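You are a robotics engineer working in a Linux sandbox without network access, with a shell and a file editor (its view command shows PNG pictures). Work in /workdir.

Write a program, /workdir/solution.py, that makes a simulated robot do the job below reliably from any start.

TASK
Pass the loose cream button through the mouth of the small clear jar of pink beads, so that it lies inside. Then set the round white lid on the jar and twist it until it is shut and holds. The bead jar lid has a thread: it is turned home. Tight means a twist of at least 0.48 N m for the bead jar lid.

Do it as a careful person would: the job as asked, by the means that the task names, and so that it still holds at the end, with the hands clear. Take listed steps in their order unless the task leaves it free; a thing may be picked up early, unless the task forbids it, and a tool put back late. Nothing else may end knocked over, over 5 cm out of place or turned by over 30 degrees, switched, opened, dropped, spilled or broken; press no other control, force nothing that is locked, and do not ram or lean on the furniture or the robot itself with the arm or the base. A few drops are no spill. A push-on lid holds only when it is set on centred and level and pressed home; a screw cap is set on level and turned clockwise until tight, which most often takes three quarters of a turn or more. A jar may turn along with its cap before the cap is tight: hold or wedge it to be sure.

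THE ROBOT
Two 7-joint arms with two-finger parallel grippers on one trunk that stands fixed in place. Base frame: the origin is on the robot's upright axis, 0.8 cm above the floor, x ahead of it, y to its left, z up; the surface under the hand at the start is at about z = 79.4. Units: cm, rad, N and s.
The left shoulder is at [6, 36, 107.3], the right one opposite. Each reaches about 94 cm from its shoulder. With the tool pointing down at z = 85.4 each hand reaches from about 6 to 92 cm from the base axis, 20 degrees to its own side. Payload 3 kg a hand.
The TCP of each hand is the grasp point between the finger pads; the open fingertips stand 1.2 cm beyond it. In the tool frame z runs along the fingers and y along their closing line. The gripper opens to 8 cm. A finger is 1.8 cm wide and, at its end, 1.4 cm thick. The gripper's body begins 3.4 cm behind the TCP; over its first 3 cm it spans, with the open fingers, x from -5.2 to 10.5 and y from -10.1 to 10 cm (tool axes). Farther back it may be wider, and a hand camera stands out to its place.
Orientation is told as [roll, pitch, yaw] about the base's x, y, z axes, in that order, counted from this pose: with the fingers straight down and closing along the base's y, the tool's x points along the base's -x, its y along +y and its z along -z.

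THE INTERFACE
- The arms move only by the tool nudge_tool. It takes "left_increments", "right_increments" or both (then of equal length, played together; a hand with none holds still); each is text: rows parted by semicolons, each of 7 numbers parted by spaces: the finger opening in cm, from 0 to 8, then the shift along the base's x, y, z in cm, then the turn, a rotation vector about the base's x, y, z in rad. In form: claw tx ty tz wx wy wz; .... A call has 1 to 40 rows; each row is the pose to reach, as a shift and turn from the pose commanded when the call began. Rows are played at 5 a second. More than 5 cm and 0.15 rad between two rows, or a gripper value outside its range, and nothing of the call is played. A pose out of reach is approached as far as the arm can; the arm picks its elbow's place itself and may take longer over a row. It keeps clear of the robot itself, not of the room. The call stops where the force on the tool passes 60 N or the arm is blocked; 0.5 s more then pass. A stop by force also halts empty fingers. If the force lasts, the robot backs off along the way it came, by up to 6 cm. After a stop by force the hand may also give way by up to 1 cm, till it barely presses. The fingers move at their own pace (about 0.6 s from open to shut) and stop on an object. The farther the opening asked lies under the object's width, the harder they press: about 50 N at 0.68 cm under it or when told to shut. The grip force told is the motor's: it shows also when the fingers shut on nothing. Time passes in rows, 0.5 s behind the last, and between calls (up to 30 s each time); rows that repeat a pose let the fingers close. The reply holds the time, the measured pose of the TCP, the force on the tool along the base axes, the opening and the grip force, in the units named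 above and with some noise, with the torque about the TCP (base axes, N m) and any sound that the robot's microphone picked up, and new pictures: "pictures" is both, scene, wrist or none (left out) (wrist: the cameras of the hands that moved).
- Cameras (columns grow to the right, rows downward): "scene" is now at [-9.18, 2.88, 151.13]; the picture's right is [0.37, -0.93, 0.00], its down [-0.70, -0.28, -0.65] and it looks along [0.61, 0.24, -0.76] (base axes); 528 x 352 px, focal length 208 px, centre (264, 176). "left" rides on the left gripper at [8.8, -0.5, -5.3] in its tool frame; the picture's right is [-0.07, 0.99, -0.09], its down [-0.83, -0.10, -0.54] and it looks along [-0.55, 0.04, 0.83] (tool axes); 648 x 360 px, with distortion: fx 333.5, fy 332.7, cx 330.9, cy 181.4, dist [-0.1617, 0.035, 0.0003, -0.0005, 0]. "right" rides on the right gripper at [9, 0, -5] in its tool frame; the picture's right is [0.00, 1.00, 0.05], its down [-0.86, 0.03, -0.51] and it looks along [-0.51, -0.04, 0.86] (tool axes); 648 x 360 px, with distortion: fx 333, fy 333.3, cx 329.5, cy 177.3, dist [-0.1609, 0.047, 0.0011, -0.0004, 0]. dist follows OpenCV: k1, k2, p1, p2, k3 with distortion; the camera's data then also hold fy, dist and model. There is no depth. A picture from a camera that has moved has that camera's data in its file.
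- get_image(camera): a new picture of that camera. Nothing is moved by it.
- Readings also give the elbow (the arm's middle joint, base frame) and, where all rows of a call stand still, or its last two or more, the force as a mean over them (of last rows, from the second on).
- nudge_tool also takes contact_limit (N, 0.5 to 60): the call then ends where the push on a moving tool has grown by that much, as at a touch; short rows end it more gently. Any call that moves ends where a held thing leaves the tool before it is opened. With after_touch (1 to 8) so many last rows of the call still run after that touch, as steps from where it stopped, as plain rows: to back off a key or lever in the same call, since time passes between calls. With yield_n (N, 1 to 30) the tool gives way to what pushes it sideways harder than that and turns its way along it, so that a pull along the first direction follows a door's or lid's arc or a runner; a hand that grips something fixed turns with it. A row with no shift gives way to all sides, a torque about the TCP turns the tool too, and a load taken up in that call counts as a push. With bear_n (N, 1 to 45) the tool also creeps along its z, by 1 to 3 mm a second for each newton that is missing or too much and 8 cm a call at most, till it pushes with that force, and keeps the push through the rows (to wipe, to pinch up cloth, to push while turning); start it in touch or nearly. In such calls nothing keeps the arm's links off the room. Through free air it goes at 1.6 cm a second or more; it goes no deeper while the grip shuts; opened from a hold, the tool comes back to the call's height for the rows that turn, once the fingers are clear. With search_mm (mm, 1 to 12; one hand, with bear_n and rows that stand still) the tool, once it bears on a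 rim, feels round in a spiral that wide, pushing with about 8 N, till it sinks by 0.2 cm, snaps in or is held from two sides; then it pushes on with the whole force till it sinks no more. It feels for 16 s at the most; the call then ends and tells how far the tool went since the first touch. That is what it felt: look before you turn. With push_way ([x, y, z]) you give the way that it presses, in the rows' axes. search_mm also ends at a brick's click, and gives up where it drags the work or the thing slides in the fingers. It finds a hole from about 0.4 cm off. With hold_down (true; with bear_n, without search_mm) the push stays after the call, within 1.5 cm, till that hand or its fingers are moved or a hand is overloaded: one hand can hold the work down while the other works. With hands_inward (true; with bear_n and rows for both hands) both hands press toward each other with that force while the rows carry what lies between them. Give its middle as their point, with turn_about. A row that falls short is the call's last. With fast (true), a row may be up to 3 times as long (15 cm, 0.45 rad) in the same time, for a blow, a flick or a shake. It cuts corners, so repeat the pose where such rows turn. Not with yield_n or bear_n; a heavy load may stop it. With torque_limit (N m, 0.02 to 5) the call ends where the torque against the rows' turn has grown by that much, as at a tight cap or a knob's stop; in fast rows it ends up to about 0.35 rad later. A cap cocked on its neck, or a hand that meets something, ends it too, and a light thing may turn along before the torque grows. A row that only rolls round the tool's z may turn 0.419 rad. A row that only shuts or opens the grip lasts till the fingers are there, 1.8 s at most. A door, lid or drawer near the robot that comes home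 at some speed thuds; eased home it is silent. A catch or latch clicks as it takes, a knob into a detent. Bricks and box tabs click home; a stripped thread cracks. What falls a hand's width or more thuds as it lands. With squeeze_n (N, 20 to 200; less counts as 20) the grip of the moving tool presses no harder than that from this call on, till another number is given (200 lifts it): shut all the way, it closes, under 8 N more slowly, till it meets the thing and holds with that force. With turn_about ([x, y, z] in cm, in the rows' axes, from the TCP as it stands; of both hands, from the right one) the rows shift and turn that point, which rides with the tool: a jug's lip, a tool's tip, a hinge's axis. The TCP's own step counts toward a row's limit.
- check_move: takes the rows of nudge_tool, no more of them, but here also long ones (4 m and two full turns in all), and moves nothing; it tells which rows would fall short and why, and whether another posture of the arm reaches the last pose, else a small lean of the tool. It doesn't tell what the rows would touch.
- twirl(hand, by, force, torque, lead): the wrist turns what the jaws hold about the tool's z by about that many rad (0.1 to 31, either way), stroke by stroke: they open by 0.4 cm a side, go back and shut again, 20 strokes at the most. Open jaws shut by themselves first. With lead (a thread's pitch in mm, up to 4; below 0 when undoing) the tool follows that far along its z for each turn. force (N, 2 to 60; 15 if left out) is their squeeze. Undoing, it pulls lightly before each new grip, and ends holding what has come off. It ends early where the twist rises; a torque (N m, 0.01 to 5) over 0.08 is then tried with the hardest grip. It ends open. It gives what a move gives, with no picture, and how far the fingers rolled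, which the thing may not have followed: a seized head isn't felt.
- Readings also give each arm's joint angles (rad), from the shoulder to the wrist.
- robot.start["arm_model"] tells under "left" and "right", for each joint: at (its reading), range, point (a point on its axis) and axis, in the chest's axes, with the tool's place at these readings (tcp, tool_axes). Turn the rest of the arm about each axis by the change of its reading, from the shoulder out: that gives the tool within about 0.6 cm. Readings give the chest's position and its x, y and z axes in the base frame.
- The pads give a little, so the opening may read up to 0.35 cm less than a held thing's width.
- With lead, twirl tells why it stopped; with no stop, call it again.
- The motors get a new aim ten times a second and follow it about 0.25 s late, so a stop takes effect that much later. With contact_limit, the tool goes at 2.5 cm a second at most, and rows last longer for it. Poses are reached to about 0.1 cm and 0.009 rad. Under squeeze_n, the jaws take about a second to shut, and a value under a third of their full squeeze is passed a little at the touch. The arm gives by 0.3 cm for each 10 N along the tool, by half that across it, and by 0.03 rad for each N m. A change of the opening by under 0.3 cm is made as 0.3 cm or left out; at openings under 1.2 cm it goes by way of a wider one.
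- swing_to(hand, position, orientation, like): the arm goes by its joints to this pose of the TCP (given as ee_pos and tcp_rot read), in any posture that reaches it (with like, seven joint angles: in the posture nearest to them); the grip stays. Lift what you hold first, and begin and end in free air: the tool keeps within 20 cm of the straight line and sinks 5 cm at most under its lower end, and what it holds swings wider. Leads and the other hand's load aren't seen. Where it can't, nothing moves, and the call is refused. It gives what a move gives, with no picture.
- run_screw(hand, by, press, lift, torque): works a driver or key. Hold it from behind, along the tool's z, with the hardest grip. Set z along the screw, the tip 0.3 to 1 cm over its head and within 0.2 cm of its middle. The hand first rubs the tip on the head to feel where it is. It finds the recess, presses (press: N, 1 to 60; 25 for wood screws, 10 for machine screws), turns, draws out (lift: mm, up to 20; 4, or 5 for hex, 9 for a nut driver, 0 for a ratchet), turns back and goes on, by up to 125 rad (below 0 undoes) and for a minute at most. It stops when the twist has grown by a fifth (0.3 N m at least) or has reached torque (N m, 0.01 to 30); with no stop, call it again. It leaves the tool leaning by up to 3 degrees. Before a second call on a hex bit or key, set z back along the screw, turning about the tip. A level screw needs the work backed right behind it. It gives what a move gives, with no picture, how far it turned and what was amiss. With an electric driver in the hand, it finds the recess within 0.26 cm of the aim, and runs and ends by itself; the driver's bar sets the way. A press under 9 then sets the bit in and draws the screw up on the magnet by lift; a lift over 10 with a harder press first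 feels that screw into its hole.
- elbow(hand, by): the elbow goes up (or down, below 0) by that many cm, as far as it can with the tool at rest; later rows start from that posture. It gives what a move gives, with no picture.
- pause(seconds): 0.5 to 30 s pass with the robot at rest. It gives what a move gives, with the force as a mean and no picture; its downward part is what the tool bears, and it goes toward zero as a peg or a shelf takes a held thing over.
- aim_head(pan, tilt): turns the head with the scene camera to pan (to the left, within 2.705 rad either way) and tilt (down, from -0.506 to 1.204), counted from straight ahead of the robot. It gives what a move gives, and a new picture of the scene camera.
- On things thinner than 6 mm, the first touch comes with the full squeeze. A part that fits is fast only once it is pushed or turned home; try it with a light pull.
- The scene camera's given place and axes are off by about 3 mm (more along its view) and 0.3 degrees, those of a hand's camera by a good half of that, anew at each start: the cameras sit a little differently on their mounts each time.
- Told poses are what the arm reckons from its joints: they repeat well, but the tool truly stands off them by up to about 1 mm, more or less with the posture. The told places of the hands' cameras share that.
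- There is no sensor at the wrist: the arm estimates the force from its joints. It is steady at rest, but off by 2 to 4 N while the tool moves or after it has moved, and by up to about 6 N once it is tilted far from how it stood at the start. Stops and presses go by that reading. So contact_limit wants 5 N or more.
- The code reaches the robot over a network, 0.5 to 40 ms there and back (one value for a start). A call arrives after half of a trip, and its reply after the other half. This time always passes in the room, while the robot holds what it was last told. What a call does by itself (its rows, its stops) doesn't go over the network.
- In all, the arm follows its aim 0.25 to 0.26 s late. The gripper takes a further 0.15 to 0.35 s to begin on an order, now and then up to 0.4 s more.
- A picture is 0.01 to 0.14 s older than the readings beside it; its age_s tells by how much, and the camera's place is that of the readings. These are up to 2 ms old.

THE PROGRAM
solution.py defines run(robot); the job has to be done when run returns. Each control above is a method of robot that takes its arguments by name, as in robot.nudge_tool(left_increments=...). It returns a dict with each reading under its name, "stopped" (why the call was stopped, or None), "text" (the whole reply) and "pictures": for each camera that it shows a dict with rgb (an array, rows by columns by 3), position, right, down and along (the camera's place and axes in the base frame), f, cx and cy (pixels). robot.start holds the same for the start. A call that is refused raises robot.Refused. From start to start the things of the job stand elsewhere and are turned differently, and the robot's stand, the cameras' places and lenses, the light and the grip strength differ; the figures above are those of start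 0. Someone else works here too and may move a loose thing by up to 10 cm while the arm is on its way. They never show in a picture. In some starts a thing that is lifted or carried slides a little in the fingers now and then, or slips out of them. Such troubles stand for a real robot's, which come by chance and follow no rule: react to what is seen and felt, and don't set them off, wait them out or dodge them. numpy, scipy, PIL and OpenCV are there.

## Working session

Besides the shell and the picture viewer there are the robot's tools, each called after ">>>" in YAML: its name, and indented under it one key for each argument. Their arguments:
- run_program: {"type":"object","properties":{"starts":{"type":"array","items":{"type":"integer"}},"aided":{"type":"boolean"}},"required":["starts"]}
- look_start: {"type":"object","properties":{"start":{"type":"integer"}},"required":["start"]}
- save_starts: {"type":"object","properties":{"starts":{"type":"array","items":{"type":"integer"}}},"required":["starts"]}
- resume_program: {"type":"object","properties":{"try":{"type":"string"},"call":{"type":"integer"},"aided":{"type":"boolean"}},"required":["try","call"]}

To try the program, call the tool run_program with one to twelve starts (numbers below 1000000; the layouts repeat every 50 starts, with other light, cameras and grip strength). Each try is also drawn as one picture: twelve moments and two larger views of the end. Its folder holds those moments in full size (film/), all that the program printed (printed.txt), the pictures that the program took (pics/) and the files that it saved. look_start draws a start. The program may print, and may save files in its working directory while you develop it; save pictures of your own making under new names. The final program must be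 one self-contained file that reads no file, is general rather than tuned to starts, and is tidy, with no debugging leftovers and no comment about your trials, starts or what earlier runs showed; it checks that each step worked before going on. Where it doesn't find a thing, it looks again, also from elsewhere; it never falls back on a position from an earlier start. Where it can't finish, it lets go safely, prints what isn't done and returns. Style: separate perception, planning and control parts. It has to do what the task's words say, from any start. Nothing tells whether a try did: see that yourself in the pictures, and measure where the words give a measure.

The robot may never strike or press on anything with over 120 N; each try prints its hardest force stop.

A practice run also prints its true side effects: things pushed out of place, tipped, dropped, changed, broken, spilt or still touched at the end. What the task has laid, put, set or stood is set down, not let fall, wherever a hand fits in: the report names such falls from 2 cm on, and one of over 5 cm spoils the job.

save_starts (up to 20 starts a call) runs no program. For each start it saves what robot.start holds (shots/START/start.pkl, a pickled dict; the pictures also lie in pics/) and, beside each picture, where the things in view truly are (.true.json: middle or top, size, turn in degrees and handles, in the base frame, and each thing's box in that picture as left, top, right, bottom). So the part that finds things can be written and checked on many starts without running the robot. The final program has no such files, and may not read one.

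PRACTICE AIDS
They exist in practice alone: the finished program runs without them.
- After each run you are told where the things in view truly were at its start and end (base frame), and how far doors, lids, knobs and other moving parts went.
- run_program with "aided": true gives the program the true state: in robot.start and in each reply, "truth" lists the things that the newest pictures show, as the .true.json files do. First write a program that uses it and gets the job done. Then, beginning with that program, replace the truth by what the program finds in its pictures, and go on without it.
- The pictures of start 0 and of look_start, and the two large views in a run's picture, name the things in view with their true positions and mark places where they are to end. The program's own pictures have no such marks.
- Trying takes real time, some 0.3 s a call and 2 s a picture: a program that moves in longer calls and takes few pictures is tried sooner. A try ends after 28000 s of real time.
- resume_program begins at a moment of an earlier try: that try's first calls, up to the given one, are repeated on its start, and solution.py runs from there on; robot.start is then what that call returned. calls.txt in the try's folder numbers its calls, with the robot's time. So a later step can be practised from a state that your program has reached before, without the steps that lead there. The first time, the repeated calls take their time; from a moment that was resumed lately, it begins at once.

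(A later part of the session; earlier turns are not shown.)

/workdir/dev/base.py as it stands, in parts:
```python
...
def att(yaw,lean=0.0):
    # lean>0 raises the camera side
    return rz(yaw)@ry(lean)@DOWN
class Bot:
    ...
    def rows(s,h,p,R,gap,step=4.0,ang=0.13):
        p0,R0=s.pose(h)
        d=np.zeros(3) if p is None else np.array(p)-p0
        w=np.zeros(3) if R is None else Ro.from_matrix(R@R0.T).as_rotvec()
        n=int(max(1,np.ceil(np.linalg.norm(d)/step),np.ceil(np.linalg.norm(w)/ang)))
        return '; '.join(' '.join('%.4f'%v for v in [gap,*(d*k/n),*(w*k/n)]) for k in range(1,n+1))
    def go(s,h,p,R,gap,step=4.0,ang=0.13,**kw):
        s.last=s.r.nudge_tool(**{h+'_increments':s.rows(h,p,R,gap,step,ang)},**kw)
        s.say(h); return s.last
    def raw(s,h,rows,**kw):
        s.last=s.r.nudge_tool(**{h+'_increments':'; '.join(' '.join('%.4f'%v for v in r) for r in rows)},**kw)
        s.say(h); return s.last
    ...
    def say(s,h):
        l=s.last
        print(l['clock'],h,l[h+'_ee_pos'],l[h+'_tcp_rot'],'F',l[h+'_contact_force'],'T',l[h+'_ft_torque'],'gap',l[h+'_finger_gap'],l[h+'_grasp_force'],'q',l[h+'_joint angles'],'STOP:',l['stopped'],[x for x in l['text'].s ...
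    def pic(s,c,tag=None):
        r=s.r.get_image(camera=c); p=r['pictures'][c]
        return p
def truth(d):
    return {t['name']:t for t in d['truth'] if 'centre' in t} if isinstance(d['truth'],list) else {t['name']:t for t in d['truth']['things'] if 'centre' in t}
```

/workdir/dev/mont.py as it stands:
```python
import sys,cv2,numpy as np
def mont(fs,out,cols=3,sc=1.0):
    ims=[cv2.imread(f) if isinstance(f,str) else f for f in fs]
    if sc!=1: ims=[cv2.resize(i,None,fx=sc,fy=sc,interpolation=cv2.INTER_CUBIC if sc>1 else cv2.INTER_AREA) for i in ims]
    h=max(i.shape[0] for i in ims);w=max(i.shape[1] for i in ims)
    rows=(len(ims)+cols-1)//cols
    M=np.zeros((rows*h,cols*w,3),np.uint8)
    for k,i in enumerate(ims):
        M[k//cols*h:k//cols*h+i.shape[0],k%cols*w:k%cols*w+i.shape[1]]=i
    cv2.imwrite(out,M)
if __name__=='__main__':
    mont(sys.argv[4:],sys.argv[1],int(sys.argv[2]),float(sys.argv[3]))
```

View /workdir/view/a.png

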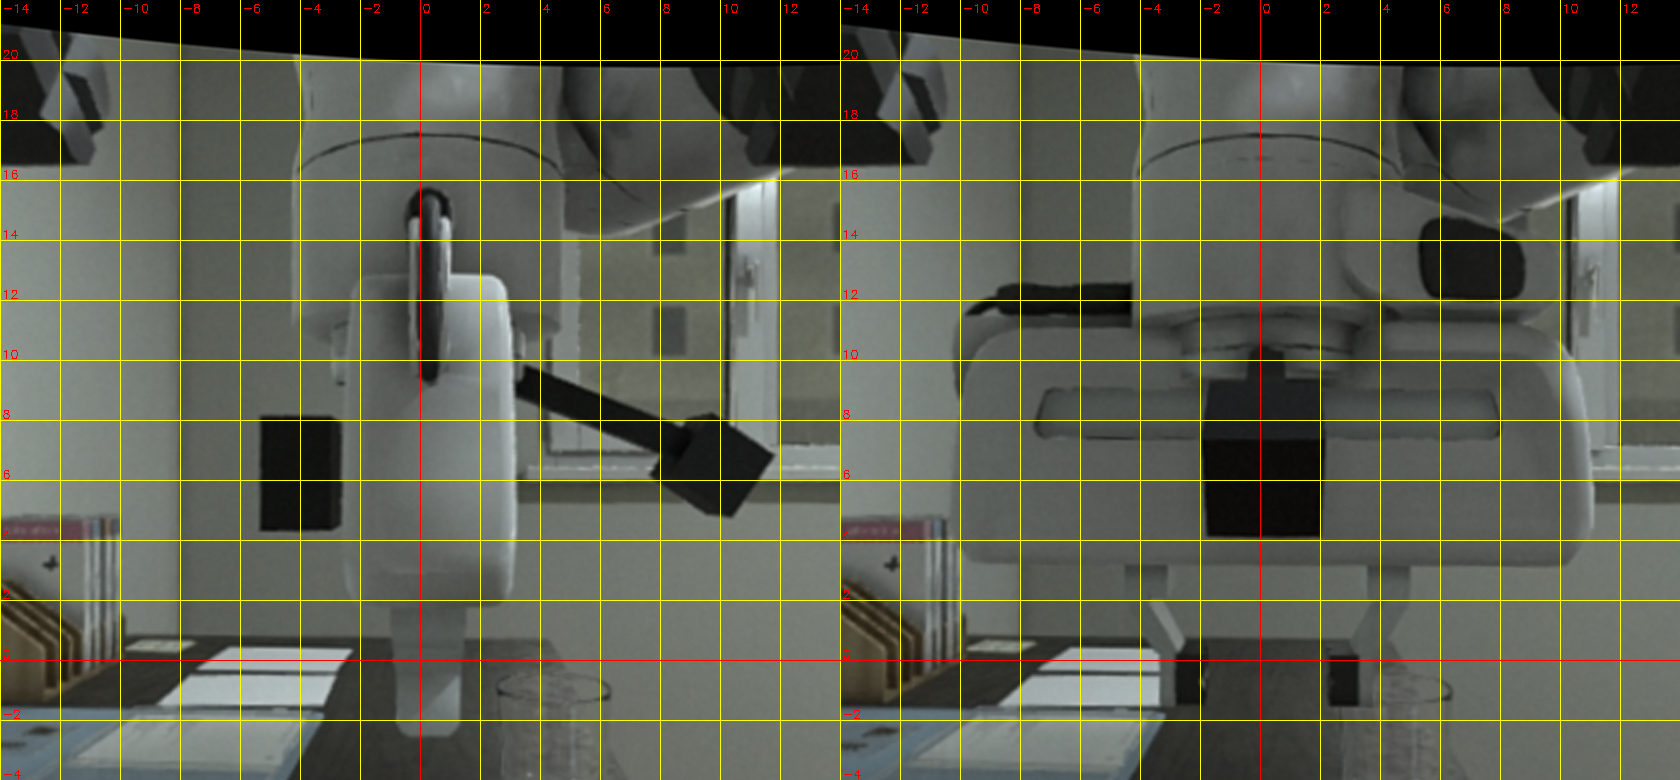

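>>> resume_program:
  try: "004_start0"
  call: 47
  aided: true

```text
start 0: the program ran to its end; ended at 82 s after 25 calls; force stops 0; side effects: bead jar/cap is still touched; picture: runs/005_start0/film.png
truly, at the start (base frame, cm): button middle [60.6, 32.0, 79.6], turned -43.0 degrees; bead jar top [59.5, -2.3, 79.8], turned 10.0 degrees; bead jar middle [59.5, -2.3, 82.9], turned 10.0 degrees; bead jar lid middle [62.2, -15.8, 80.0], turned -39.0 degrees; round greeting stamp middle [80.6, -38.3, 80.2], turned 93.0 degrees; stamp positioner lid middle [80.2, -39.9, 80.6], turned to -0.0 degrees (shut 0.0, open 174.0); stamp positioner middle [81.1, -39.9, 80.0], turned -87.0 degrees; tumbler middle [44.9, 48.5, 84.2], turned -22.0 degrees; red ink pad lid middle [78.0, -57.8, 81.0], turned to -0.0 degrees (shut 0.0, open 118.0)
truly, at the end (base frame, cm): button middle [60.6, -2.6, 82.8], turned -134.0 degrees; bead jar top [60.3, -2.3, 79.8], turned -73.0 degrees; bead jar middle [60.3, -2.3, 82.9], turned -73.0 degrees; bead jar lid middle [60.3, -2.3, 86.0], turned -33.0 degrees; grid paper pad middle [85.0, 7.3, 79.8], turned -87.0 degrees; tumbler middle [44.9, 48.5, 84.2], turned -22.0 degrees; month stamp case spine middle [93.7, -2.1, 80.8], turned to -0.0 degrees (shut 0.0, open 90.0); craft mat middle [94.6, 5.5, 79.5], turned -87.0 degrees; gift tag stamp middle [95.5, 8.2, 80.5], turned -128.0 degrees; season stamp sheet middle [98.1, 3.4, 81.3], turned 52.0 degrees; month stamp sheet middle [98.0, 3.3, 80.4], turned -128.0 degrees; cardstock liner middle [98.0, 3.3, 80.1], turned -128.0 degrees; month stamp case middle [98.1, 3.5, 81.2], turned 52.0 degrees; month stamp case lid middle [98.4, 3.8, 80.3], turned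 to -0.0 degrees (shut 0.0, open 90.0); tea stamp case lid middle [92.6, 22.2, 81.3], turned to -0.0 degrees (shut 0.0, open 90.0); tea stamp case sleeve middle [92.6, 22.7, 81.6], turned to -0.0 degrees (shut 0.0, open 5.0)
truly, parts that move: stamp positioner lid turns from 0 (shut) to 174 (open) degrees: -0 at the start, -0 to -0 on the way, -0 at the end; red ink pad lid turns from 0 (shut) to 118 (open) degrees: -0 at the start, -0 to -0 on the way, -0 at the end; tea stamp case lid turns from 0 (shut) to 90 (open) degrees: -0 at the start, -0 to -0 on the way, -0 at the end; tea stamp case sleeve turns from 0 (shut) to 5 (open) degrees: -0 at the start, -0 to -0 on the way, -0 at the end; garden stamp case spine turns from 0 (shut) to 90 (open) degrees: 90 at the start, 90 to 90 on the way, 90 at the end; tea stamp case spine turns from 0 (shut) to 90 (open) degrees: -0 at the start, -0 to -0 on the way, -0 at the end; garden stamp case sleeve turns from 0 (shut) to 5 (open) degrees: -0 at the start, -0 to -0 on the way, -0 at the end; garden stamp case lid turns from 0 (shut) to 90 (open) degrees: 90 at the start, 90 to 90 on the way, 90 at the end
ne []
    [('bead jar', [59.9, -2.3, 82.9], 9.0), ('bead jar lid', [59.9, -2.3, 86.1], 121.0)]
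69.8 right [59.76, -2.28, 86.94] [-0.003, 0.002, 0.899] F [-1.3, 1.1, 9.3] T [-0.12, -0.08, 0.02] gap 5.37 49.9 q [0.391, 0.527, 0.182, 1.887, -0.141, 0.738, -0.246] STOP: None []
    [('bead jar', [59.9, -2.3, 82.9], 9.0), ('bead jar lid', [59.9, -2.3, 86.1], 104.0)]
71.3 right [59.81, -2.29, 86.92] [-0.004, -0.002, 0.6] F [-1.0, 1.3, 9.5] T [-0.22, 0.08, -0.15] gap 5.37 50.1 q [0.44, 0.524, 0.127, 1.888, -0.101, 0.733, 0.026] STOP: None []
    [('bead jar', [59.9, -2.3, 82.9], 7.0), ('bead jar lid', [59.9, -2.3, 86.1], 87.0)]
72.8 right [59.86, -2.28, 86.9] [-0.003, -0.002, 0.298] F [0.7, 1.4, 9.4] T [-0.37, -0.04, -0.13] gap 5.37 50.2 q [0.49, 0.524, 0.073, 1.885, -0.061, 0.733, 0.3] STOP: None []
    [('bead jar', [60.0, -2.3, 82.9], 6.0), ('bead jar lid', [60.0, -2.3, 86.1], 69.0)]
74.4 right [59.89, -2.36, 86.9] [-0.002, -0.004, 0.0] F [0.4, 0.9, 10.3] T [-0.47, -0.07, -0.12] gap 5.37 49.9 q [0.539, 0.522, 0.021, 1.888, -0.019, 0.731, 0.571] STOP: None []
    [('bead jar', [60.0, -2.4, 82.9], 4.0), ('bead jar lid', [60.0, -2.4, 86.1], 52.0)]
75.9 right [59.94, -2.51, 86.9] [-0.002, -0.005, -0.302] F [2.3, -1.5, 9.7] T [-0.36, 0.15, -0.05] gap 5.37 49.8 q [0.59, 0.52, -0.035, 1.888, 0.019, 0.731, 0.846] STOP: None []
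    [('bead jar', [60.1, -2.6, 82.9], -6.0), ('bead jar lid', [60.1, -2.6, 86.1], 35.0)]
77.4 right [59.87, -2.47, 86.88] [-0.005, -0.003, -0.599] F [-1.4, -3.3, 10.6] T [-0.09, 0.13, -0.01] gap 5.37 50.1 q [0.641, 0.524, -0.089, 1.885, 0.059, 0.738, 1.119] STOP: None []
    [('bead jar', [60.0, -2.5, 82.9], -23.0), ('bead jar lid', [60.0, -2.5, 86.1], 18.0)]
78.9 right [60.18, -2.31, 86.85] [0.01, 0.0, -0.895] F [-4.2, -5.6, 39.8] T [-0.18, 0.18, 0.18] gap 5.37 49.7 q [0.686, 0.532, -0.14, 1.88, 0.108, 0.726, 1.382] STOP: None []
    [('bead jar', [60.3, -2.4, 82.9], -39.0), ('bead jar lid', [60.3, -2.4, 86.0], 1.0)]
80.5 right [60.17, -2.25, 86.84] [0.011, 0.002, -1.195] F [-1.3, -4.8, 41.2] T [-0.36, 0.22, 0.33] gap 5.37 50.3 q [0.742, 0.538, -0.197, 1.878, 0.15, 0.73, 1.656] STOP: None []
    [('bead jar', [60.3, -2.3, 82.9], -57.0), ('bead jar lid', [60.3, -2.3, 86.0], -16.0)]
82.0 right [60.18, -2.24, 86.83] [0.01, 0.011, -1.489] F [-1.2, -4.1, 39.1] T [-0.15, 0.38, 0.23] gap 5.37 50.3 q [0.791, 0.543, -0.25, 1.88, 0.199, 0.728, 1.918] STOP: None []
    [('bead jar', [60.3, -2.3, 82.9], -73.0), ('bead jar lid', [60.3, -2.3, 86.0], -33.0)]
```

```bash
cd /workdir; tail -3 runs/005_start0/calls.txt; cat dev/base.py > solution.py; cat >> solution.py <<'E'
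def run(robot):
    b=Bot(robot)
    def st():
        r=robot.get_image(camera='left'); T=truth(r)
        print('   ',[(n,T[n]['centre'],T[n]['yaw']) for n in ['bead jar','bead jar lid'] if n in T])
    z0=79.4; J=np.array([60.3,-2.3,z0]); H=np.pi/2
    b.raw('right',[[8,0,0,0,0,0,0]]*2)
    b.go('right',J+[0,0,14],None,8)
    b.go('right',J+[0,-10,16],att(0),8)
    b.go('right',J+[0,-10,16],att(H,-0.9),8)
    b.go('right',J+[0,-4,10],att(H,-0.9),8); b.pic('right')
    b.go('right',J+[0,-15,16],att(H,-0.8),8)
    b.go('left',J+[0,12,20],att(H,0),8)
    b.go('left',J+[0,10,10],att(H,H-0.35),8)
    b.go('left',J+[0,10,5],att(H,H-0.35),8)
    b.go('left',J+[0,10,1.5],att(H,H-0.35),8,step=0.15,contact_limit=6)
    b.go('left',J+[0,10,3.8],att(H,H-0.35),8)
    b.go('left',J+[0,0.5,3.8],att(H,H-0.35),8,step=1.5); b.pic('left'); b.pic('right')
    for yaw,lean in [(H,-0.8),(H,-0.6),(H,-0.4),(H,0),(H+0.5,-0.8),(H+0.5,-0.4),(H-0.7,0)]:
        b.go('right',J+[0,-10,7.2],att(yaw,lean),8)
        print(yaw,lean,robot.check_move(right_increments=b.rows('right',J+[0,0,7.2],None,8,0.26))['text'][:500])
E
```

```text
70 80.5 s get_image
71 82.0 s nudge_tool
72 82.0 s get_image
```

>>> resume_program:
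  try: "005_start0"
  call: 72
  aided: true

```text
start 0: the program ran to its end; ended at 117 s after 29 calls; force stops 0; side effects: the hand isn't clear of bead jar; picture: runs/006_start0/film.png
truly, at the start (base frame, cm): button middle [60.6, 32.0, 79.6], turned -43.0 degrees; bead jar top [59.5, -2.3, 79.8], turned 10.0 degrees; bead jar middle [59.5, -2.3, 82.9], turned 10.0 degrees; bead jar lid middle [62.2, -15.8, 80.0], turned -39.0 degrees; round greeting stamp middle [80.6, -38.3, 80.2], turned 93.0 degrees; stamp positioner lid middle [80.2, -39.9, 80.6], turned to -0.0 degrees (shut 0.0, open 174.0); stamp positioner middle [81.1, -39.9, 80.0], turned -87.0 degrees; tumbler middle [44.9, 48.5, 84.2], turned -22.0 degrees; red ink pad lid middle [78.0, -57.8, 81.0], turned to -0.0 degrees (shut 0.0, open 118.0)
truly, at the end (base frame, cm): button middle [60.7, -2.6, 82.7], turned -137.0 degrees; bead jar top [60.3, -2.3, 79.8], turned -74.0 degrees; bead jar middle [60.3, -2.3, 82.9], turned -74.0 degrees; bead jar lid middle [60.3, -2.3, 86.1], turned -33.0 degrees; grid paper pad middle [85.0, 7.3, 79.8], turned -87.0 degrees; month stamp case spine middle [93.7, -2.1, 80.8], turned to -0.0 degrees (shut 0.0, open 90.0); round greeting stamp middle [80.6, -38.3, 80.2], turned 93.0 degrees; stamp positioner lid middle [80.2, -39.9, 80.6], turned to -0.0 degrees (shut 0.0, open 174.0); stamp positioner middle [81.1, -39.9, 80.0], turned -87.0 degrees; craft mat middle [94.6, 5.5, 79.5], turned -87.0 degrees; month stamp sheet middle [98.0, 3.3, 80.4], turned -128.0 degrees; cardstock liner middle [98.0, 3.3, 80.1], turned -128.0 degrees; season stamp sheet middle [98.1, 3.4, 81.3], turned 52.0 degrees; month stamp case middle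 [98.1, 3.5, 81.2], turned 52.0 degrees; month stamp case lid middle [98.4, 3.8, 80.3], turned to -0.0 degrees (shut 0.0, open 90.0); tea stamp case sleeve middle [92.6, 22.7, 81.6], turned to -0.0 degrees (shut 0.0, open 5.0)
truly, parts that move: stamp positioner lid turns from 0 (shut) to 174 (open) degrees: -0 at the start, -0 to -0 on the way, -0 at the end; red ink pad lid turns from 0 (shut) to 118 (open) degrees: -0 at the start, -0 to -0 on the way, -0 at the end; month stamp case lid turns from 0 (shut) to 90 (open) degrees: -0 at the start, -0 to -0 on the way, -0 at the end; tea stamp case lid turns from 0 (shut) to 90 (open) degrees: -0 at the start, -0 to -0 on the way, -0 at the end; tea stamp case sleeve turns from 0 (shut) to 5 (open) degrees: -0 at the start, -0 to -0 on the way, -0 at the end; month stamp case spine turns from 0 (shut) to 90 (open) degrees: -0 at the start, -0 to -0 on the way, -0 at the end; tea stamp case spine turns from 0 (shut) to 90 (open) degrees: -0 at the start, -0 to -0 on the way, -0 at the end
.03, -0.05] gap 7.99 0.2 q [-0.248, 0.705, 0.524, 2.016, 1.372, 0.899, 0.56] STOP: None []
103.8 left [60.31, 7.68, 82.72] [0.0, 1.222, 1.566] F [1.3, -0.9, 1.2] T [-0.26, 0.02, -0.1] gap 7.99 0.0 q [-0.237, 0.745, 0.511, 1.993, 1.36, 0.895, 0.546] STOP: stopped in row 14 (left hand): the force on the tool changed by as much as was asked; the commanded pose now lies on the row's line, as far along as the tool got ["stopped in row 14 (left hand): the force on the tool changed by as much as was asked; the commanded pose now lies on the row's line, as far along as the tool got"]
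104.5 left [60.26, 7.68, 83.19] [0.002, 1.222, 1.576] F [1.1, -2.3, -0.7] T [-0.27, 0.0, -0.13] gap 7.99 0.0 q [-0.243, 0.731, 0.517, 2.005, 1.372, 0.89, 0.546] STOP: None []
106.4 left [60.3, -1.7, 83.21] [0.0, 1.222, 1.574] F [-0.2, -0.1, 2.4] T [-0.11, 0.05, 0.01] gap 7.99 0.0 q [-0.103, 0.813, 0.576, 1.89, 1.456, 0.759, 0.565] STOP: None []
107.5 right [60.26, -12.31, 86.61] [0.001, -0.796, 1.572] F [-0.3, -1.3, 1.4] T [-0.15, 0.02, -0.13] gap 7.97 0.0 q [0.019, 0.456, 0.264, 2.108, 1.134, 0.735, -2.26] STOP: None []
1.5707963267948966 -0.8 every row is in reach
108.4 right [60.33, -12.35, 86.56] [0.004, -0.604, 1.571] F [-0.6, -2.0, -0.9] T [0.15, -0.08, -0.02] gap 7.97 0.0 q [0.127, 0.426, 0.202, 2.119, 0.93, 0.627, -2.046] STOP: None []
1.5707963267948966 -0.6 every row is in reach
109.3 right [60.29, -12.27, 86.65] [-0.01, -0.4, 1.571] F [-0.1, -0.7, -1.3] T [0.0, -0.03, -0.11] gap 7.97 0.1 q [0.271, 0.403, 0.101, 2.133, 0.663, 0.55, -1.77] STOP: None []
1.5707963267948966 -0.4 every row is in reach
110.6 right [60.3, -12.28, 86.64] [0.004, 0.002, 1.572] F [1.3, -0.9, -1.3] T [-0.07, 0.02, -0.04] gap 7.97 0.1 q [0.569, 0.429, -0.159, 2.059, 0.106, 0.663, -1.234] STOP: None []
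1.5707963267948966 0 every row is in reach
113.0 right [60.24, -12.29, 86.52] [0.005, -0.801, 2.067] F [-0.9, -0.9, 0.7] T [-0.07, -0.23, -0.14] gap 7.97 0.1 q [0.03, 0.579, 0.208, 1.874, 0.745, 1.1, -2.337] STOP: None []
2.0707963267948966 -0.8 every row is in reach
114.3 right [60.37, -12.33, 86.65] [0.0, -0.403, 2.071] F [-1.1, -0.2, -1.9] T [0.04, 0.05, -0.24] gap 7.97 0.1 q [0.22, 0.468, 0.112, 1.988, 0.48, 0.824, -2.101] STOP: None []
2.0707963267948966 -0.4 every row is in reach
116.8 right [60.29, -12.32, 86.62] [-0.002, 0.005, 0.866] F [0.0, -1.1, 1.2] T [0.11, 0.02, -0.09] gap 7.97 0.0 q [0.705, 0.443, -0.295, 2.058, 0.195, 0.672, -0.585] STOP: None []
0.8707963267948966 0 every row is in reach
```

```bash
cd /workdir; cat runs/006_start0/calls.txt | tail -18; ls runs/006_start0/pics; python dev/mont.py view/a.png 2 1.4 $(ls runs/006_start0/pics/*.png | tail -3) runs/006_start0/film/11*
```

```text
84 104.5 s nudge_tool
85 106.4 s nudge_tool
86 106.4 s get_image
87 106.4 s get_image
88 107.5 s nudge_tool
89 107.5 s check_move
90 108.4 s nudge_tool
91 108.4 s check_move
92 109.3 s nudge_tool
93 109.3 s check_move
94 110.6 s nudge_tool
95 110.6 s check_move
96 113.0 s nudge_tool
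97 113.0 s check_move
98 114.3 s nudge_tool
99 114.3 s check_move
100 116.8 s nudge_tool
101 116.8 s check_move
087_right.json
087_right.png
095_right.json
095_right.png
105_left.json
105_left.png
106_right.json
106_right.png
```

View /workdir/view/a.png

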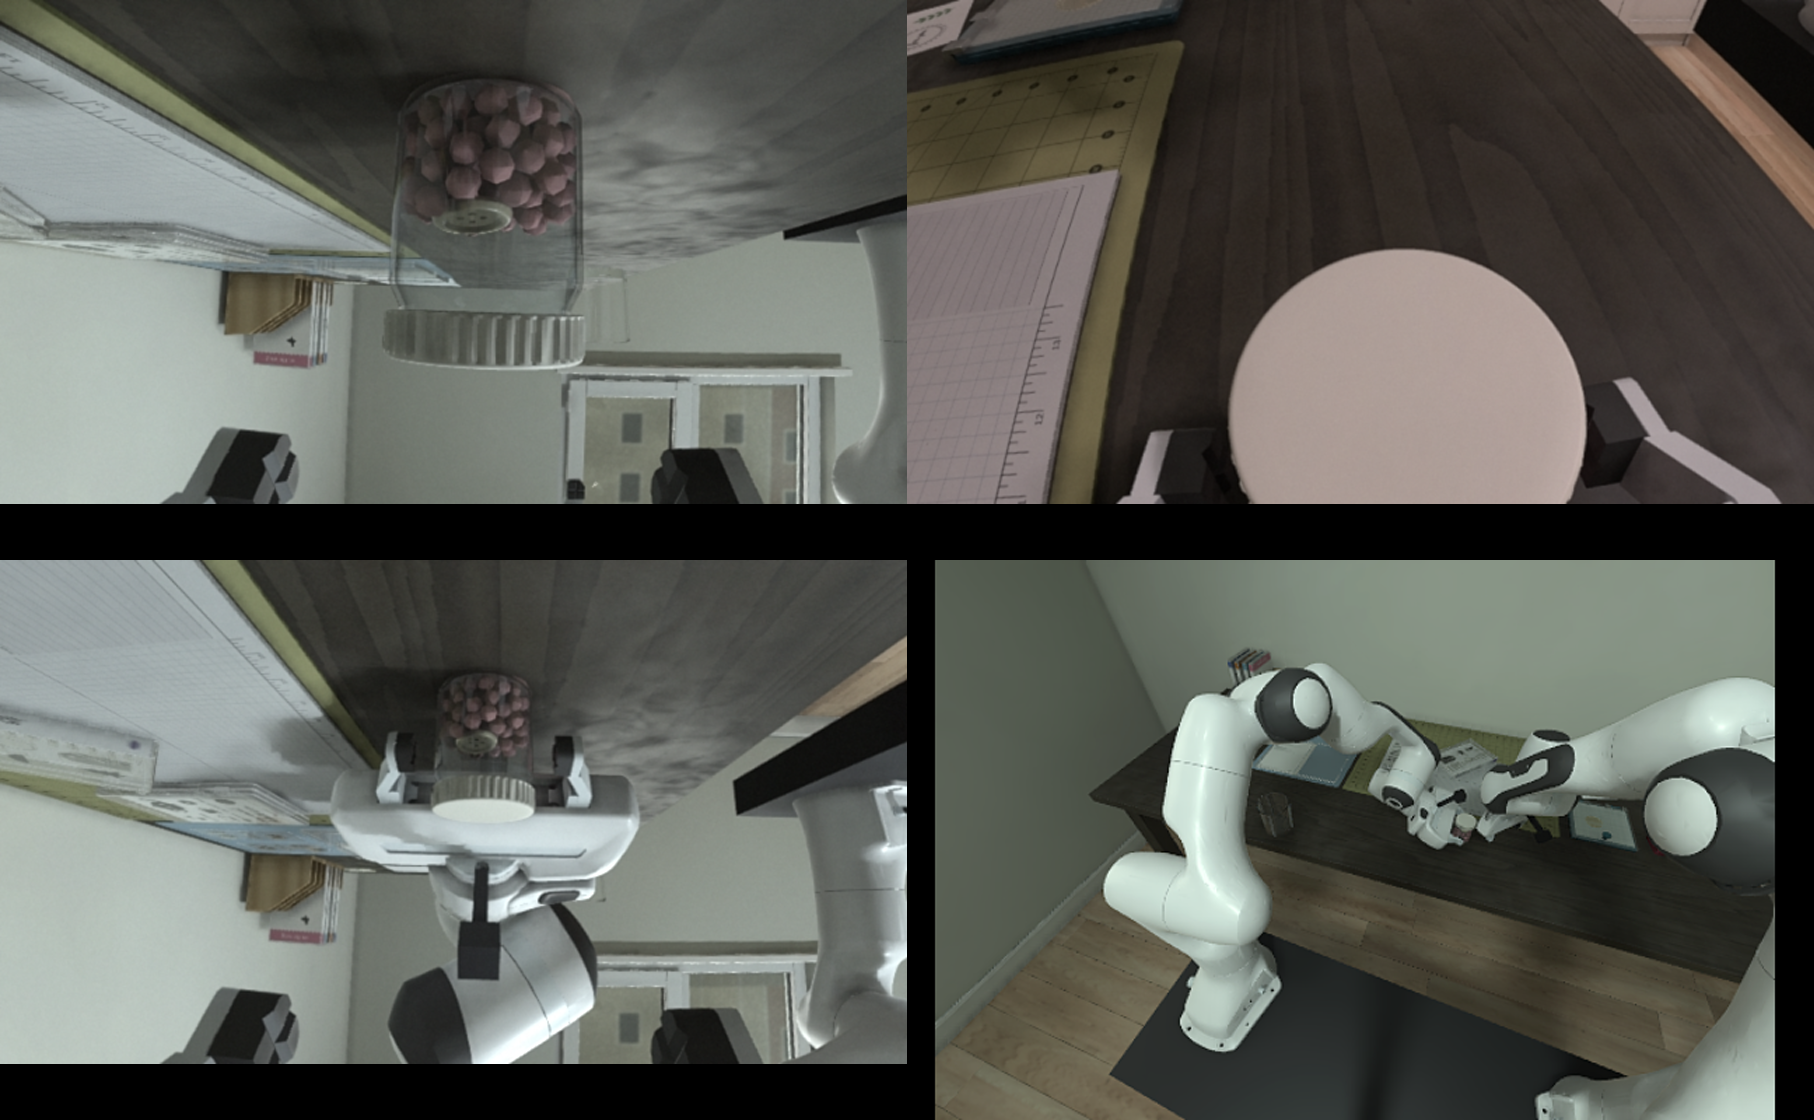

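```bash
cd /workdir; sed -i "s/'left joints','right joints')/'left joints','right joints','stopped')/" dev/base.py; cat dev/base.py > solution.py; cat >> solution.py <<'E'
def run(robot):
    b=Bot(robot)
    def st():
        r=robot.get_image(camera='scene'); T=truth(r)
        print('   ',[(n,T[n]['centre'],T[n]['yaw']) for n in ['bead jar','bead jar lid'] if n in T])
    def tq(): print('      L',b.last['left_ft_torque'],b.last['left_contact_force'],b.last['left_tcp_rot'])
    z0=79.4; J=np.array([60.3,-2.3,z0]); H=np.pi/2
    b.raw('left',[[0,0,0,0,0,0,0]]*2,squeeze_n=200); st()
    b.go('right',J+[0,-0.25,7.15],att(H,-0.8),8,step=0.5,contact_limit=8); b.pic('left'); b.pic('right')
    b.raw('right',[[0,0,0,0,0,0,0]]*2,squeeze_n=200); tq(); st()
    for k in range(22):
        b.raw('right',[[0,0,0,0,0,0,-0.01*i] for i in [1,2,2,2]],turn_about=[0,0.25,0]); tq()
        if k%4==3: st()
    b.raw('right',[[8,0,0,0,0,0,0]]*2); tq(); st()
E
```

```text
(no output)
```

>>> resume_program:
  try: "006_start0"
  call: 88
  aided: true

```text
start 0: the program ran to its end; ended at 146 s after 36 calls; force stops 0; side effects: bead jar is still touched; picture: runs/007_start0/film.png
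truly, at the start (base frame, cm): button middle [60.6, 32.0, 79.6], turned -43.0 degrees; bead jar top [59.5, -2.3, 79.8], turned 10.0 degrees; bead jar middle [59.5, -2.3, 82.9], turned 10.0 degrees; bead jar lid middle [62.2, -15.8, 80.0], turned -39.0 degrees; round greeting stamp middle [80.6, -38.3, 80.2], turned 93.0 degrees; stamp positioner lid middle [80.2, -39.9, 80.6], turned to -0.0 degrees (shut 0.0, open 174.0); stamp positioner middle [81.1, -39.9, 80.0], turned -87.0 degrees; tumbler middle [44.9, 48.5, 84.2], turned -22.0 degrees; red ink pad lid middle [78.0, -57.8, 81.0], turned to -0.0 degrees (shut 0.0, open 118.0)
truly, at the end (base frame, cm): button middle [60.6, -2.7, 82.7], turned -152.0 degrees; bead jar top [60.3, -2.3, 79.8], turned -91.0 degrees; bead jar middle [60.3, -2.3, 82.9], turned -91.0 degrees; bead jar lid middle [60.3, -2.3, 86.1], turned -51.0 degrees; grid paper pad middle [85.0, 7.3, 79.8], turned -87.0 degrees; month stamp case spine middle [93.7, -2.1, 80.8], turned to -0.0 degrees (shut 0.0, open 90.0); craft mat middle [94.6, 5.5, 79.5], turned -87.0 degrees; gift tag stamp middle [95.5, 8.2, 80.5], turned -128.0 degrees; month stamp sheet middle [98.0, 3.3, 80.4], turned -128.0 degrees; cardstock liner middle [98.0, 3.3, 80.1], turned -128.0 degrees; season stamp sheet middle [98.1, 3.4, 81.3], turned 52.0 degrees; month stamp case sleeve middle [98.1, 3.4, 80.1], turned to 0.0 degrees (shut 0.0, open 5.0); month stamp case middle [98.1, 3.5, 81.2], turned 52.0 degrees; month stamp case lid middle [98.4, 3.8, 80.3], turned to -0.0 degrees (shut 0.0, open 90.0); tea stamp case lid middle [92.6, 22.2, 81.3], turned to -0.0 degrees (shut 0.0, open 90.0); tea stamp case middle [92.6, 22.6, 80.4], turned -87.0 degrees
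truly, parts that move: stamp positioner lid turns from 0 (shut) to 174 (open) degrees: -0 at the start, -0 to -0 on the way, -0 at the end; red ink pad lid turns from 0 (shut) to 118 (open) degrees: -0 at the start, -0 to -0 on the way, -0 at the end; month stamp case lid turns from 0 (shut) to 90 (open) degrees: -0 at the start, -0 to -0 on the way, -0 at the end; tea stamp case lid turns from 0 (shut) to 90 (open) degrees: -0 at the start, -0 to -0 on the way, -0 at the end; tea stamp case sleeve turns from 0 (shut) to 5 (open) degrees: -0 at the start, -0 to -0 on the way, -0 at the end; tea stamp case spine turns from 0 (shut) to 90 (open) degrees: -0 at the start, -0 to -0 on the way, -0 at the end; month stamp case spine turns from 0 (shut) to 90 (open) degrees: -0 at the start, -0 to -0 on the way, -0 at the end; month stamp case sleeve turns from 0 (shut) to 5 (open) degrees: 0 at the start, 0 to 0 on the way, 0 at the end
-0.1] [0.002, 1.222, 1.545]
135.4 right [60.21, -2.43, 86.57] [0.005, -0.807, 1.293] F [-2.8, 2.1, 2.0] T [-0.23, -0.06, 0.77] gap 5.4 50.2 q [0.14, 0.518, 0.405, 2.049, 1.477, 0.386, -2.211] STOP: None []
      L [-0.29, 0.05, -0.83] [2.7, -2.7, 0.0] [0.002, 1.222, 1.543]
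136.7 right [60.19, -2.41, 86.57] [0.006, -0.808, 1.276] F [-3.0, 2.4, 2.4] T [-0.21, -0.04, 0.94] gap 5.4 49.9 q [0.14, 0.518, 0.41, 2.049, 1.501, 0.372, -2.22] STOP: None []
      L [-0.27, 0.05, -1.0] [3.0, -2.1, -0.1] [0.004, 1.222, 1.539]
    [('bead jar', [60.3, -2.2, 82.9], -90.0), ('bead jar lid', [60.3, -2.2, 86.1], -50.0)]
138.0 right [60.17, -2.43, 86.57] [0.005, -0.807, 1.263] F [-3.2, 2.3, 2.8] T [-0.08, 0.0, 0.96] gap 5.4 49.9 q [0.141, 0.518, 0.412, 2.051, 1.515, 0.363, -2.224] STOP: None []
      L [-0.25, 0.07, -1.09] [1.9, -2.3, 0.2] [0.005, 1.22, 1.539]
139.3 right [60.1, -2.41, 86.57] [0.0, -0.803, 1.25] F [-2.3, 2.3, 2.9] T [-0.03, -0.04, 1.14] gap 5.4 50.2 q [0.143, 0.518, 0.417, 2.049, 1.543, 0.342, -2.234] STOP: None []
      L [-0.3, 0.01, -1.25] [1.5, -1.7, 0.2] [0.0, 1.22, 1.531]
140.6 right [60.09, -2.45, 86.57] [0.0, -0.806, 1.232] F [-1.5, 2.6, 4.0] T [-0.13, -0.08, 1.24] gap 5.4 49.9 q [0.141, 0.518, 0.421, 2.051, 1.569, 0.333, -2.248] STOP: None []
      L [-0.28, 0.03, -1.31] [0.9, -1.8, 0.0] [0.0, 1.218, 1.529]
142.0 right [60.05, -2.45, 86.57] [-0.002, -0.806, 1.215] F [-0.6, 2.6, 4.7] T [-0.11, -0.01, 1.29] gap 5.4 49.4 q [0.143, 0.518, 0.426, 2.049, 1.602, 0.316, -2.264] STOP: None []
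      L [-0.26, 0.03, -1.51] [0.7, -1.0, 0.8] [0.0, 1.218, 1.524]
    [('bead jar', [60.2, -2.3, 82.9], -93.0), ('bead jar lid', [60.2, -2.3, 86.1], -53.0)]
143.3 right [60.05, -2.44, 86.57] [-0.002, -0.806, 1.199] F [-2.3, 1.2, 4.9] T [-0.14, 0.03, 1.3] gap 5.4 50.0 q [0.143, 0.52, 0.429, 2.047, 1.625, 0.304, -2.272] STOP: None []
      L [-0.25, 0.03, -1.57] [1.5, -0.6, 0.6] [0.002, 1.218, 1.524]
144.6 right [60.04, -2.49, 86.58] [-0.002, -0.808, 1.173] F [-2.7, 0.5, 5.1] T [-0.17, 0.0, 1.28] gap 5.41 50.1 q [0.147, 0.52, 0.433, 2.046, 1.669, 0.284, -2.292] STOP: None []
      L [-0.32, 0.06, -1.55] [1.5, -0.7, 0.5] [0.005, 1.218, 1.529]
145.9 right [60.23, -2.49, 86.56] [-0.002, -0.806, 1.129] F [-0.1, 0.4, 1.4] T [-0.22, -0.02, -0.18] gap 8.0 0.0 q [0.155, 0.525, 0.435, 2.033, 1.735, 0.253, -2.318] STOP: None []
      L [-0.06, 0.05, -0.2] [1.5, -1.7, 0.5] [0.004, 1.22, 1.571]
    [('bead jar', [60.3, -2.3, 82.9], -91.0), ('bead jar lid', [60.3, -2.3, 86.1], -51.0)]
```

```bash
cd /workdir; sed 's/ q \[[^]]*\]//' runs/007_start0/printed.txt | awk '/^      L/{printf "%s\n",$0;next}{printf "%s",$0; if($0!~/^[0-9]/)printf "\n"}' | sed 's/STOP: None \[\]//; s/, /,/g; s/   */ /g'
```

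```text
109.3 left [60.3,-1.77,83.24] [0.002,1.222,1.567] F [0.9,-1.2,0.8] T [-0.22,0.02,-0.18] gap 5.36 49.5 [('bead jar',[60.3,-2.3,82.9],-74.0),('bead jar lid',[60.3,-2.3,86.1],-33.0)]
113.8 right [60.35,-2.49,86.55] [-0.004,-0.806,1.576] F [-1.2,-0.4,-0.2] T [-0.06,-0.3,-0.1] gap 7.97 0.0 115.7 right [60.26,-2.5,86.56] [0.0,-0.808,1.576] F [-2.8,1.2,0.3] T [-0.03,-0.25,-0.15] gap 5.4 49.8 STOP: None [] L [-0.23,-0.01,-0.15] [2.4,-2.6,1.4] [0.003,1.222,1.569]
 [('bead jar',[60.3,-2.3,82.9],-73.0),('bead jar lid',[60.3,-2.3,86.1],-33.0)]
117.0 right [60.24,-2.5,86.56] [0.0,-0.808,1.564] F [-3.0,0.8,0.6] T [0.06,-0.17,0.17] gap 5.4 49.7 L [-0.31,0.05,-0.47] [3.5,-3.0,0.9] [0.006,1.222,1.562]
118.3 right [60.25,-2.47,86.56] [0.0,-0.808,1.554] F [-4.4,0.5,1.4] T [0.11,-0.12,0.45] gap 5.4 49.8 L [-0.3,0.1,-0.72] [4.0,-2.5,0.8] [0.005,1.222,1.553]
119.6 right [60.22,-2.47,86.56] [0.0,-0.808,1.541] F [-4.4,0.2,1.3] T [0.08,-0.14,0.8] gap 5.4 50.3 L [-0.38,0.08,-1.14] [4.9,-2.2,-0.1] [0.003,1.222,1.541]
120.9 right [60.14,-2.48,86.57] [-0.004,-0.806,1.531] F [-4.3,0.1,1.5] T [0.19,-0.03,1.0] gap 5.4 49.9 L [-0.41,0.02,-1.28] [3.3,-1.8,0.3] [0.0,1.225,1.531]
 [('bead jar',[60.2,-2.3,82.9],-76.0),('bead jar lid',[60.2,-2.3,86.1],-36.0)]
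122.3 right [60.18,-2.47,86.57] [0.002,-0.808,1.513] F [-4.9,0.1,2.7] T [0.04,-0.03,1.04] gap 5.4 49.8 L [-0.31,0.05,-1.32] [3.8,-1.8,1.0] [0.002,1.223,1.531]
123.6 right [60.16,-2.45,86.58] [0.002,-0.805,1.481] F [-4.0,1.2,2.3] T [-0.03,0.06,0.8] gap 5.4 50.0 L [-0.23,0.09,-1.1] [3.6,-3.0,1.6] [0.003,1.222,1.539]
124.9 right [60.14,-2.43,86.57] [0.0,-0.808,1.461] F [-2.5,1.8,1.7] T [-0.05,0.07,0.92] gap 5.4 50.1 L [-0.24,0.03,-1.16] [3.1,-3.2,1.7] [0.002,1.222,1.536]
126.2 right [60.14,-2.42,86.56] [0.0,-0.808,1.438] F [-2.0,2.1,1.7] T [-0.07,0.13,1.02] gap 5.4 50.2 L [-0.2,0.05,-1.17] [3.2,-3.2,1.8] [0.004,1.222,1.538]
 [('bead jar',[60.3,-2.2,82.9],-81.0),('bead jar lid',[60.3,-2.2,86.1],-41.0)]
127.5 right [60.14,-2.42,86.56] [0.0,-0.806,1.419] F [-2.9,2.1,1.4] T [0.03,0.11,0.92] gap 5.4 49.3 L [-0.4,0.03,-1.01] [2.4,-2.4,1.3] [0.0,1.225,1.536]
128.8 right [60.23,-2.48,86.58] [0.003,-0.81,1.386] F [-3.8,2.1,1.3] T [0.0,0.04,0.59] gap 5.4 50.4 L [-0.41,0.14,-0.66] [3.3,-1.5,1.2] [0.005,1.223,1.553]
130.1 right [60.25,-2.53,86.56] [0.0,-0.804,1.363] F [-4.1,1.6,1.2] T [0.04,0.09,0.39] gap 5.4 49.8 L [-0.54,0.01,-0.58] [3.5,-1.7,0.0] [0.002,1.225,1.554]
131.4 right [60.21,-2.54,86.57] [0.004,-0.806,1.351] F [-3.5,1.1,1.7] T [-0.17,0.04,0.6] gap 5.4 49.4 L [-0.47,0.03,-0.72] [2.7,-1.0,0.0] [0.005,1.224,1.548]
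 [('bead jar',[60.3,-2.4,82.9],-86.0),('bead jar lid',[60.3,-2.4,86.1],-46.0)]
132.8 right [60.2,-2.5,86.57] [0.002,-0.806,1.342] F [-2.7,0.4,1.7] T [-0.19,0.05,0.84] gap 5.4 49.8 L [-0.41,0.0,-0.97] [2.6,-0.6,-0.1] [0.003,1.224,1.539]
134.1 right [60.21,-2.46,86.57] [0.003,-0.807,1.309] F [-3.0,2.0,1.7] T [-0.13,0.1,0.67] gap 5.4 50.1 L [-0.31,0.02,-0.78] [2.4,-2.5,-0.1] [0.002,1.222,1.545]
135.4 right [60.21,-2.43,86.57] [0.005,-0.807,1.293] F [-2.8,2.1,2.0] T [-0.23,-0.06,0.77] gap 5.4 50.2 L [-0.29,0.05,-0.83] [2.7,-2.7,0.0] [0.002,1.222,1.543]
136.7 right [60.19,-2.41,86.57] [0.006,-0.808,1.276] F [-3.0,2.4,2.4] T [-0.21,-0.04,0.94] gap 5.4 49.9 L [-0.27,0.05,-1.0] [3.0,-2.1,-0.1] [0.004,1.222,1.539]
 [('bead jar',[60.3,-2.2,82.9],-90.0),('bead jar lid',[60.3,-2.2,86.1],-50.0)]
138.0 right [60.17,-2.43,86.57] [0.005,-0.807,1.263] F [-3.2,2.3,2.8] T [-0.08,0.0,0.96] gap 5.4 49.9 L [-0.25,0.07,-1.09] [1.9,-2.3,0.2] [0.005,1.22,1.539]
139.3 right [60.1,-2.41,86.57] [0.0,-0.803,1.25] F [-2.3,2.3,2.9] T [-0.03,-0.04,1.14] gap 5.4 50.2 L [-0.3,0.01,-1.25] [1.5,-1.7,0.2] [0.0,1.22,1.531]
140.6 right [60.09,-2.45,86.57] [0.0,-0.806,1.232] F [-1.5,2.6,4.0] T [-0.13,-0.08,1.24] gap 5.4 49.9 L [-0.28,0.03,-1.31] [0.9,-1.8,0.0] [0.0,1.218,1.529]
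142.0 right [60.05,-2.45,86.57] [-0.002,-0.806,1.215] F [-0.6,2.6,4.7] T [-0.11,-0.01,1.29] gap 5.4 49.4 L [-0.26,0.03,-1.51] [0.7,-1.0,0.8] [0.0,1.218,1.524]
 [('bead jar',[60.2,-2.3,82.9],-93.0),('bead jar lid',[60.2,-2.3,86.1],-53.0)]
143.3 right [60.05,-2.44,86.57] [-0.002,-0.806,1.199] F [-2.3,1.2,4.9] T [-0.14,0.03,1.3] gap 5.4 50.0 L [-0.25,0.03,-1.57] [1.5,-0.6,0.6] [0.002,1.218,1.524]
144.6 right [60.04,-2.49,86.58] [-0.002,-0.808,1.173] F [-2.7,0.5,5.1] T [-0.17,0.0,1.28] gap 5.41 50.1 L [-0.32,0.06,-1.55] [1.5,-0.7,0.5] [0.005,1.218,1.529]
145.9 right [60.23,-2.49,86.56] [-0.002,-0.806,1.129] F [-0.1,0.4,1.4] T [-0.22,-0.02,-0.18] gap 8.0 0.0 L [-0.06,0.05,-0.2] [1.5,-1.7,0.5] [0.004,1.22,1.571]
 [('bead jar',[60.3,-2.3,82.9],-91.0),('bead jar lid',[60.3,-2.3,86.1],-51.0)]
```

```bash
cd /workdir; sed -n 33,37p runs/004_start0/calls.txt; cat dev/base.py > solution.py; cat >> solution.py <<'E'
def run(robot):
    b=Bot(robot); b.say=lambda h:None
    def st():
        r=robot.get_image(camera='right'); T=truth(r)
        print('   ',b.last['right_ee_pos'],b.last['right_contact_force'],b.last['right_ft_torque'],[(T[n]['centre'],T[n]['yaw'],T[n]['tilt']) for n in ['bead jar','bead jar lid'] if n in T],[x for x in b.last['text'].split('\n') if 'sound' in x or 'heard' in x])
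        return np.array(T['bead jar']['centre'])
    J=st()
    for off in [0.8,0.6,0.45,0.35,0.25,0.15]:
        print(off)
        b.go('right',[J[0]+off,J[1],88.6],att(np.pi/2),0)
        b.go('right',[J[0]+off,J[1],86.5],None,0,step=0.1,contact_limit=6); J=st()
        b.raw('right',[[0,0,0,0,0,0,0]]*5,bear_n=8); J=st()
        b.raw('right',[[0,0,0,0.3*k,0,0,0] for k in range(1,6)]); J=st()
E
```

```text
33 41.5 s nudge_tool
34 42.9 s nudge_tool
35 42.9 s get_image
36 43.6 s nudge_tool
37 46.7 s nudge_tool
```

>>> resume_program:
  try: "004_start0"
  call: 35
  aided: true

```text
start 0: the program ran to its end; ended at 84 s after 43 calls; force stops 0; side effects: bead jar/cap is still touched; picture: runs/008_start0/film.png
truly, at the start (base frame, cm): button middle [60.6, 32.0, 79.6], turned -43.0 degrees; bead jar top [59.5, -2.3, 79.8], turned 10.0 degrees; bead jar middle [59.5, -2.3, 82.9], turned 10.0 degrees; bead jar lid middle [62.2, -15.8, 80.0], turned -39.0 degrees; round greeting stamp middle [80.6, -38.3, 80.2], turned 93.0 degrees; stamp positioner lid middle [80.2, -39.9, 80.6], turned to -0.0 degrees (shut 0.0, open 174.0); stamp positioner middle [81.1, -39.9, 80.0], turned -87.0 degrees; tumbler middle [44.9, 48.5, 84.2], turned -22.0 degrees; red ink pad lid middle [78.0, -57.8, 81.0], turned to -0.0 degrees (shut 0.0, open 118.0)
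truly, at the end (base frame, cm): button middle [59.9, -2.1, 82.8], turned -54.0 degrees; bead jar top [59.6, -2.4, 79.8], turned 11.0 degrees; bead jar middle [59.6, -2.4, 82.9], turned 11.0 degrees; bead jar lid middle [59.9, -2.3, 88.1], turned -39.0 degrees; grid paper pad middle [85.0, 7.3, 79.8], turned -87.0 degrees; tumbler middle [44.9, 48.5, 84.2], turned -22.0 degrees; month stamp case spine middle [93.7, -2.1, 80.8], turned to -0.0 degrees (shut 0.0, open 90.0); craft mat middle [94.6, 5.5, 79.5], turned -87.0 degrees; large saying stamp middle [87.8, 20.9, 80.5], turned -87.0 degrees; gift tag stamp middle [95.5, 8.2, 80.5], turned -128.0 degrees; season stamp sheet middle [98.1, 3.4, 81.3], turned 52.0 degrees; month stamp sheet middle [98.0, 3.3, 80.4], turned -128.0 degrees; cardstock liner middle [98.0, 3.3, 80.1], turned -128.0 degrees; month stamp case middle [98.1, 3.5, 81.2], turned 52.0 degrees; month stamp case lid middle [98.4, 3.8, 80.3], turned to -0.0 degrees (shut 0.0, open 90.0); tea stamp case lid middle [92.6, 22.2, 81.3], turned to -0.0 degrees (shut 0.0, open 90.0)
truly, parts that move: stamp positioner lid turns from 0 (shut) to 174 (open) degrees: -0 at the start, -0 to -0 on the way, -0 at the end; red ink pad lid turns from 0 (shut) to 118 (open) degrees: -0 at the start, -0 to -0 on the way, -0 at the end; tea stamp case lid turns from 0 (shut) to 90 (open) degrees: -0 at the start, -0 to -0 on the way, -0 at the end; tea stamp case sleeve turns from 0 (shut) to 5 (open) degrees: -0 at the start, -0 to -0 on the way, -0 at the end; garden stamp case spine turns from 0 (shut) to 90 (open) degrees: 90 at the start, 90 to 90 on the way, 90 at the end; tea stamp case spine turns from 0 (shut) to 90 (open) degrees: -0 at the start, -0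 to -0 on the way, -0 at the end; garden stamp case sleeve turns from 0 (shut) to 5 (open) degrees: -0 at the start, -0 to -0 on the way, -0 at the end; garden stamp case lid turns from 0 (shut) to 90 (open) degrees: 90 at the start, 90 to 90 on the way, 90 at the end
 91.37] [-0.3, -0.3, -0.3] [-0.03, -0.03, 0.03] [([59.5, -2.3, 82.9], 10.0, 0), ([59.7, -2.2, 90.6], -39.0, 0)] []
0.8
    [60.29, -2.31, 87.77] [-0.8, -0.9, 0.9] [0.09, -0.15, -0.04] [([59.5, -2.3, 82.9], 10.0, 0), ([60.4, -2.3, 87.0], -39.0, 0)] []
    [60.33, -2.28, 87.77] [-2.1, -2.1, 8.2] [0.1, -0.02, -0.03] [([59.5, -2.3, 82.9], 10.0, 0), ([60.4, -2.3, 87.0], -39.0, 0)] []
    [60.27, -2.3, 88.88] [-1.1, -0.2, -0.8] [0.1, -0.13, -0.29] [([59.5, -2.3, 82.9], 11.0, 0), ([60.3, -2.3, 88.1], -39.0, 0)] []
0.6
    [60.08, -2.29, 87.77] [-1.9, -1.4, 0.7] [0.12, -0.19, -0.08] [([59.5, -2.3, 82.9], 11.0, 0), ([60.2, -2.3, 87.0], -38.0, 0)] []
    [60.11, -2.27, 87.76] [-3.5, -2.2, 7.4] [0.1, -0.11, -0.07] [([59.5, -2.3, 82.9], 11.0, 0), ([60.2, -2.3, 87.0], -38.0, 0)] []
    [60.13, -2.29, 88.91] [-0.3, -0.1, -0.9] [0.01, -0.16, -0.15] [([59.5, -2.3, 82.9], 11.0, 0), ([60.2, -2.3, 88.1], -38.0, 0)] []
0.45
    [59.96, -2.3, 87.77] [-0.8, 0.4, 0.0] [-0.04, -0.21, 0.0] [([59.5, -2.3, 82.9], 11.0, 0), ([60.0, -2.3, 87.0], -39.0, 0)] []
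    [60.02, -2.29, 87.77] [-2.8, 0.4, 7.4] [0.01, -0.09, -0.01] [([59.6, -2.3, 82.9], 11.0, 0), ([60.1, -2.3, 87.0], -39.0, 0)] []
    [59.97, -2.31, 88.88] [-0.3, 0.3, -0.9] [0.0, -0.06, -0.13] [([59.6, -2.3, 82.9], 11.0, 0), ([60.0, -2.3, 88.1], -39.0, 0)] []
0.35
    [59.94, -2.29, 87.79] [-0.7, 0.7, 1.1] [0.01, -0.12, 0.06] [([59.6, -2.3, 82.9], 11.0, 0), ([60.0, -2.3, 87.0], -39.0, 0)] []
    [59.96, -2.28, 87.78] [-2.1, -0.3, 6.8] [-0.02, -0.02, 0.09] [([59.6, -2.3, 82.9], 11.0, 0), ([60.0, -2.3, 87.0], -39.0, 0)] []
    [59.92, -2.37, 88.92] [0.2, 0.6, -0.4] [0.13, -0.17, -0.23] [([59.6, -2.3, 82.9], 11.0, 0), ([60.0, -2.3, 88.1], -39.0, 0)] []
0.25
    [59.89, -2.24, 87.75] [-0.1, 1.2, 0.6] [-0.19, -0.09, -0.04] [([59.6, -2.3, 82.9], 11.0, 0), ([60.0, -2.2, 87.0], -39.0, 0)] []
    [59.91, -2.23, 87.75] [0.5, 0.5, 7.0] [-0.18, 0.0, -0.06] [([59.6, -2.3, 82.9], 11.0, 0), ([60.0, -2.2, 87.0], -39.0, 0)] []
    [59.82, -2.26, 88.84] [-0.8, 0.4, -1.1] [-0.12, -0.05, -0.2] [([59.6, -2.3, 82.9], 11.0, 0), ([59.9, -2.2, 88.1], -39.0, 0)] []
0.15
    [59.75, -2.3, 87.77] [0.0, -0.2, 0.4] [-0.06, 0.01, 0.11] [([59.6, -2.3, 82.9], 11.0, 0), ([59.8, -2.3, 87.0], -39.0, 0)] []
    [59.77, -2.27, 87.77] [-1.5, -1.4, 8.4] [-0.09, 0.16, 0.13] [([59.6, -2.3, 82.9], 11.0, 0), ([59.8, -2.3, 87.0], -39.0, 0)] []
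    [59.77, -2.35, 88.9] [-0.2, 0.0, -0.5] [0.03, 0.09, -0.07] [([59.6, -2.4, 82.9], 11.0, 0), ([59.9, -2.3, 88.1], -39.0, 0)] []
```

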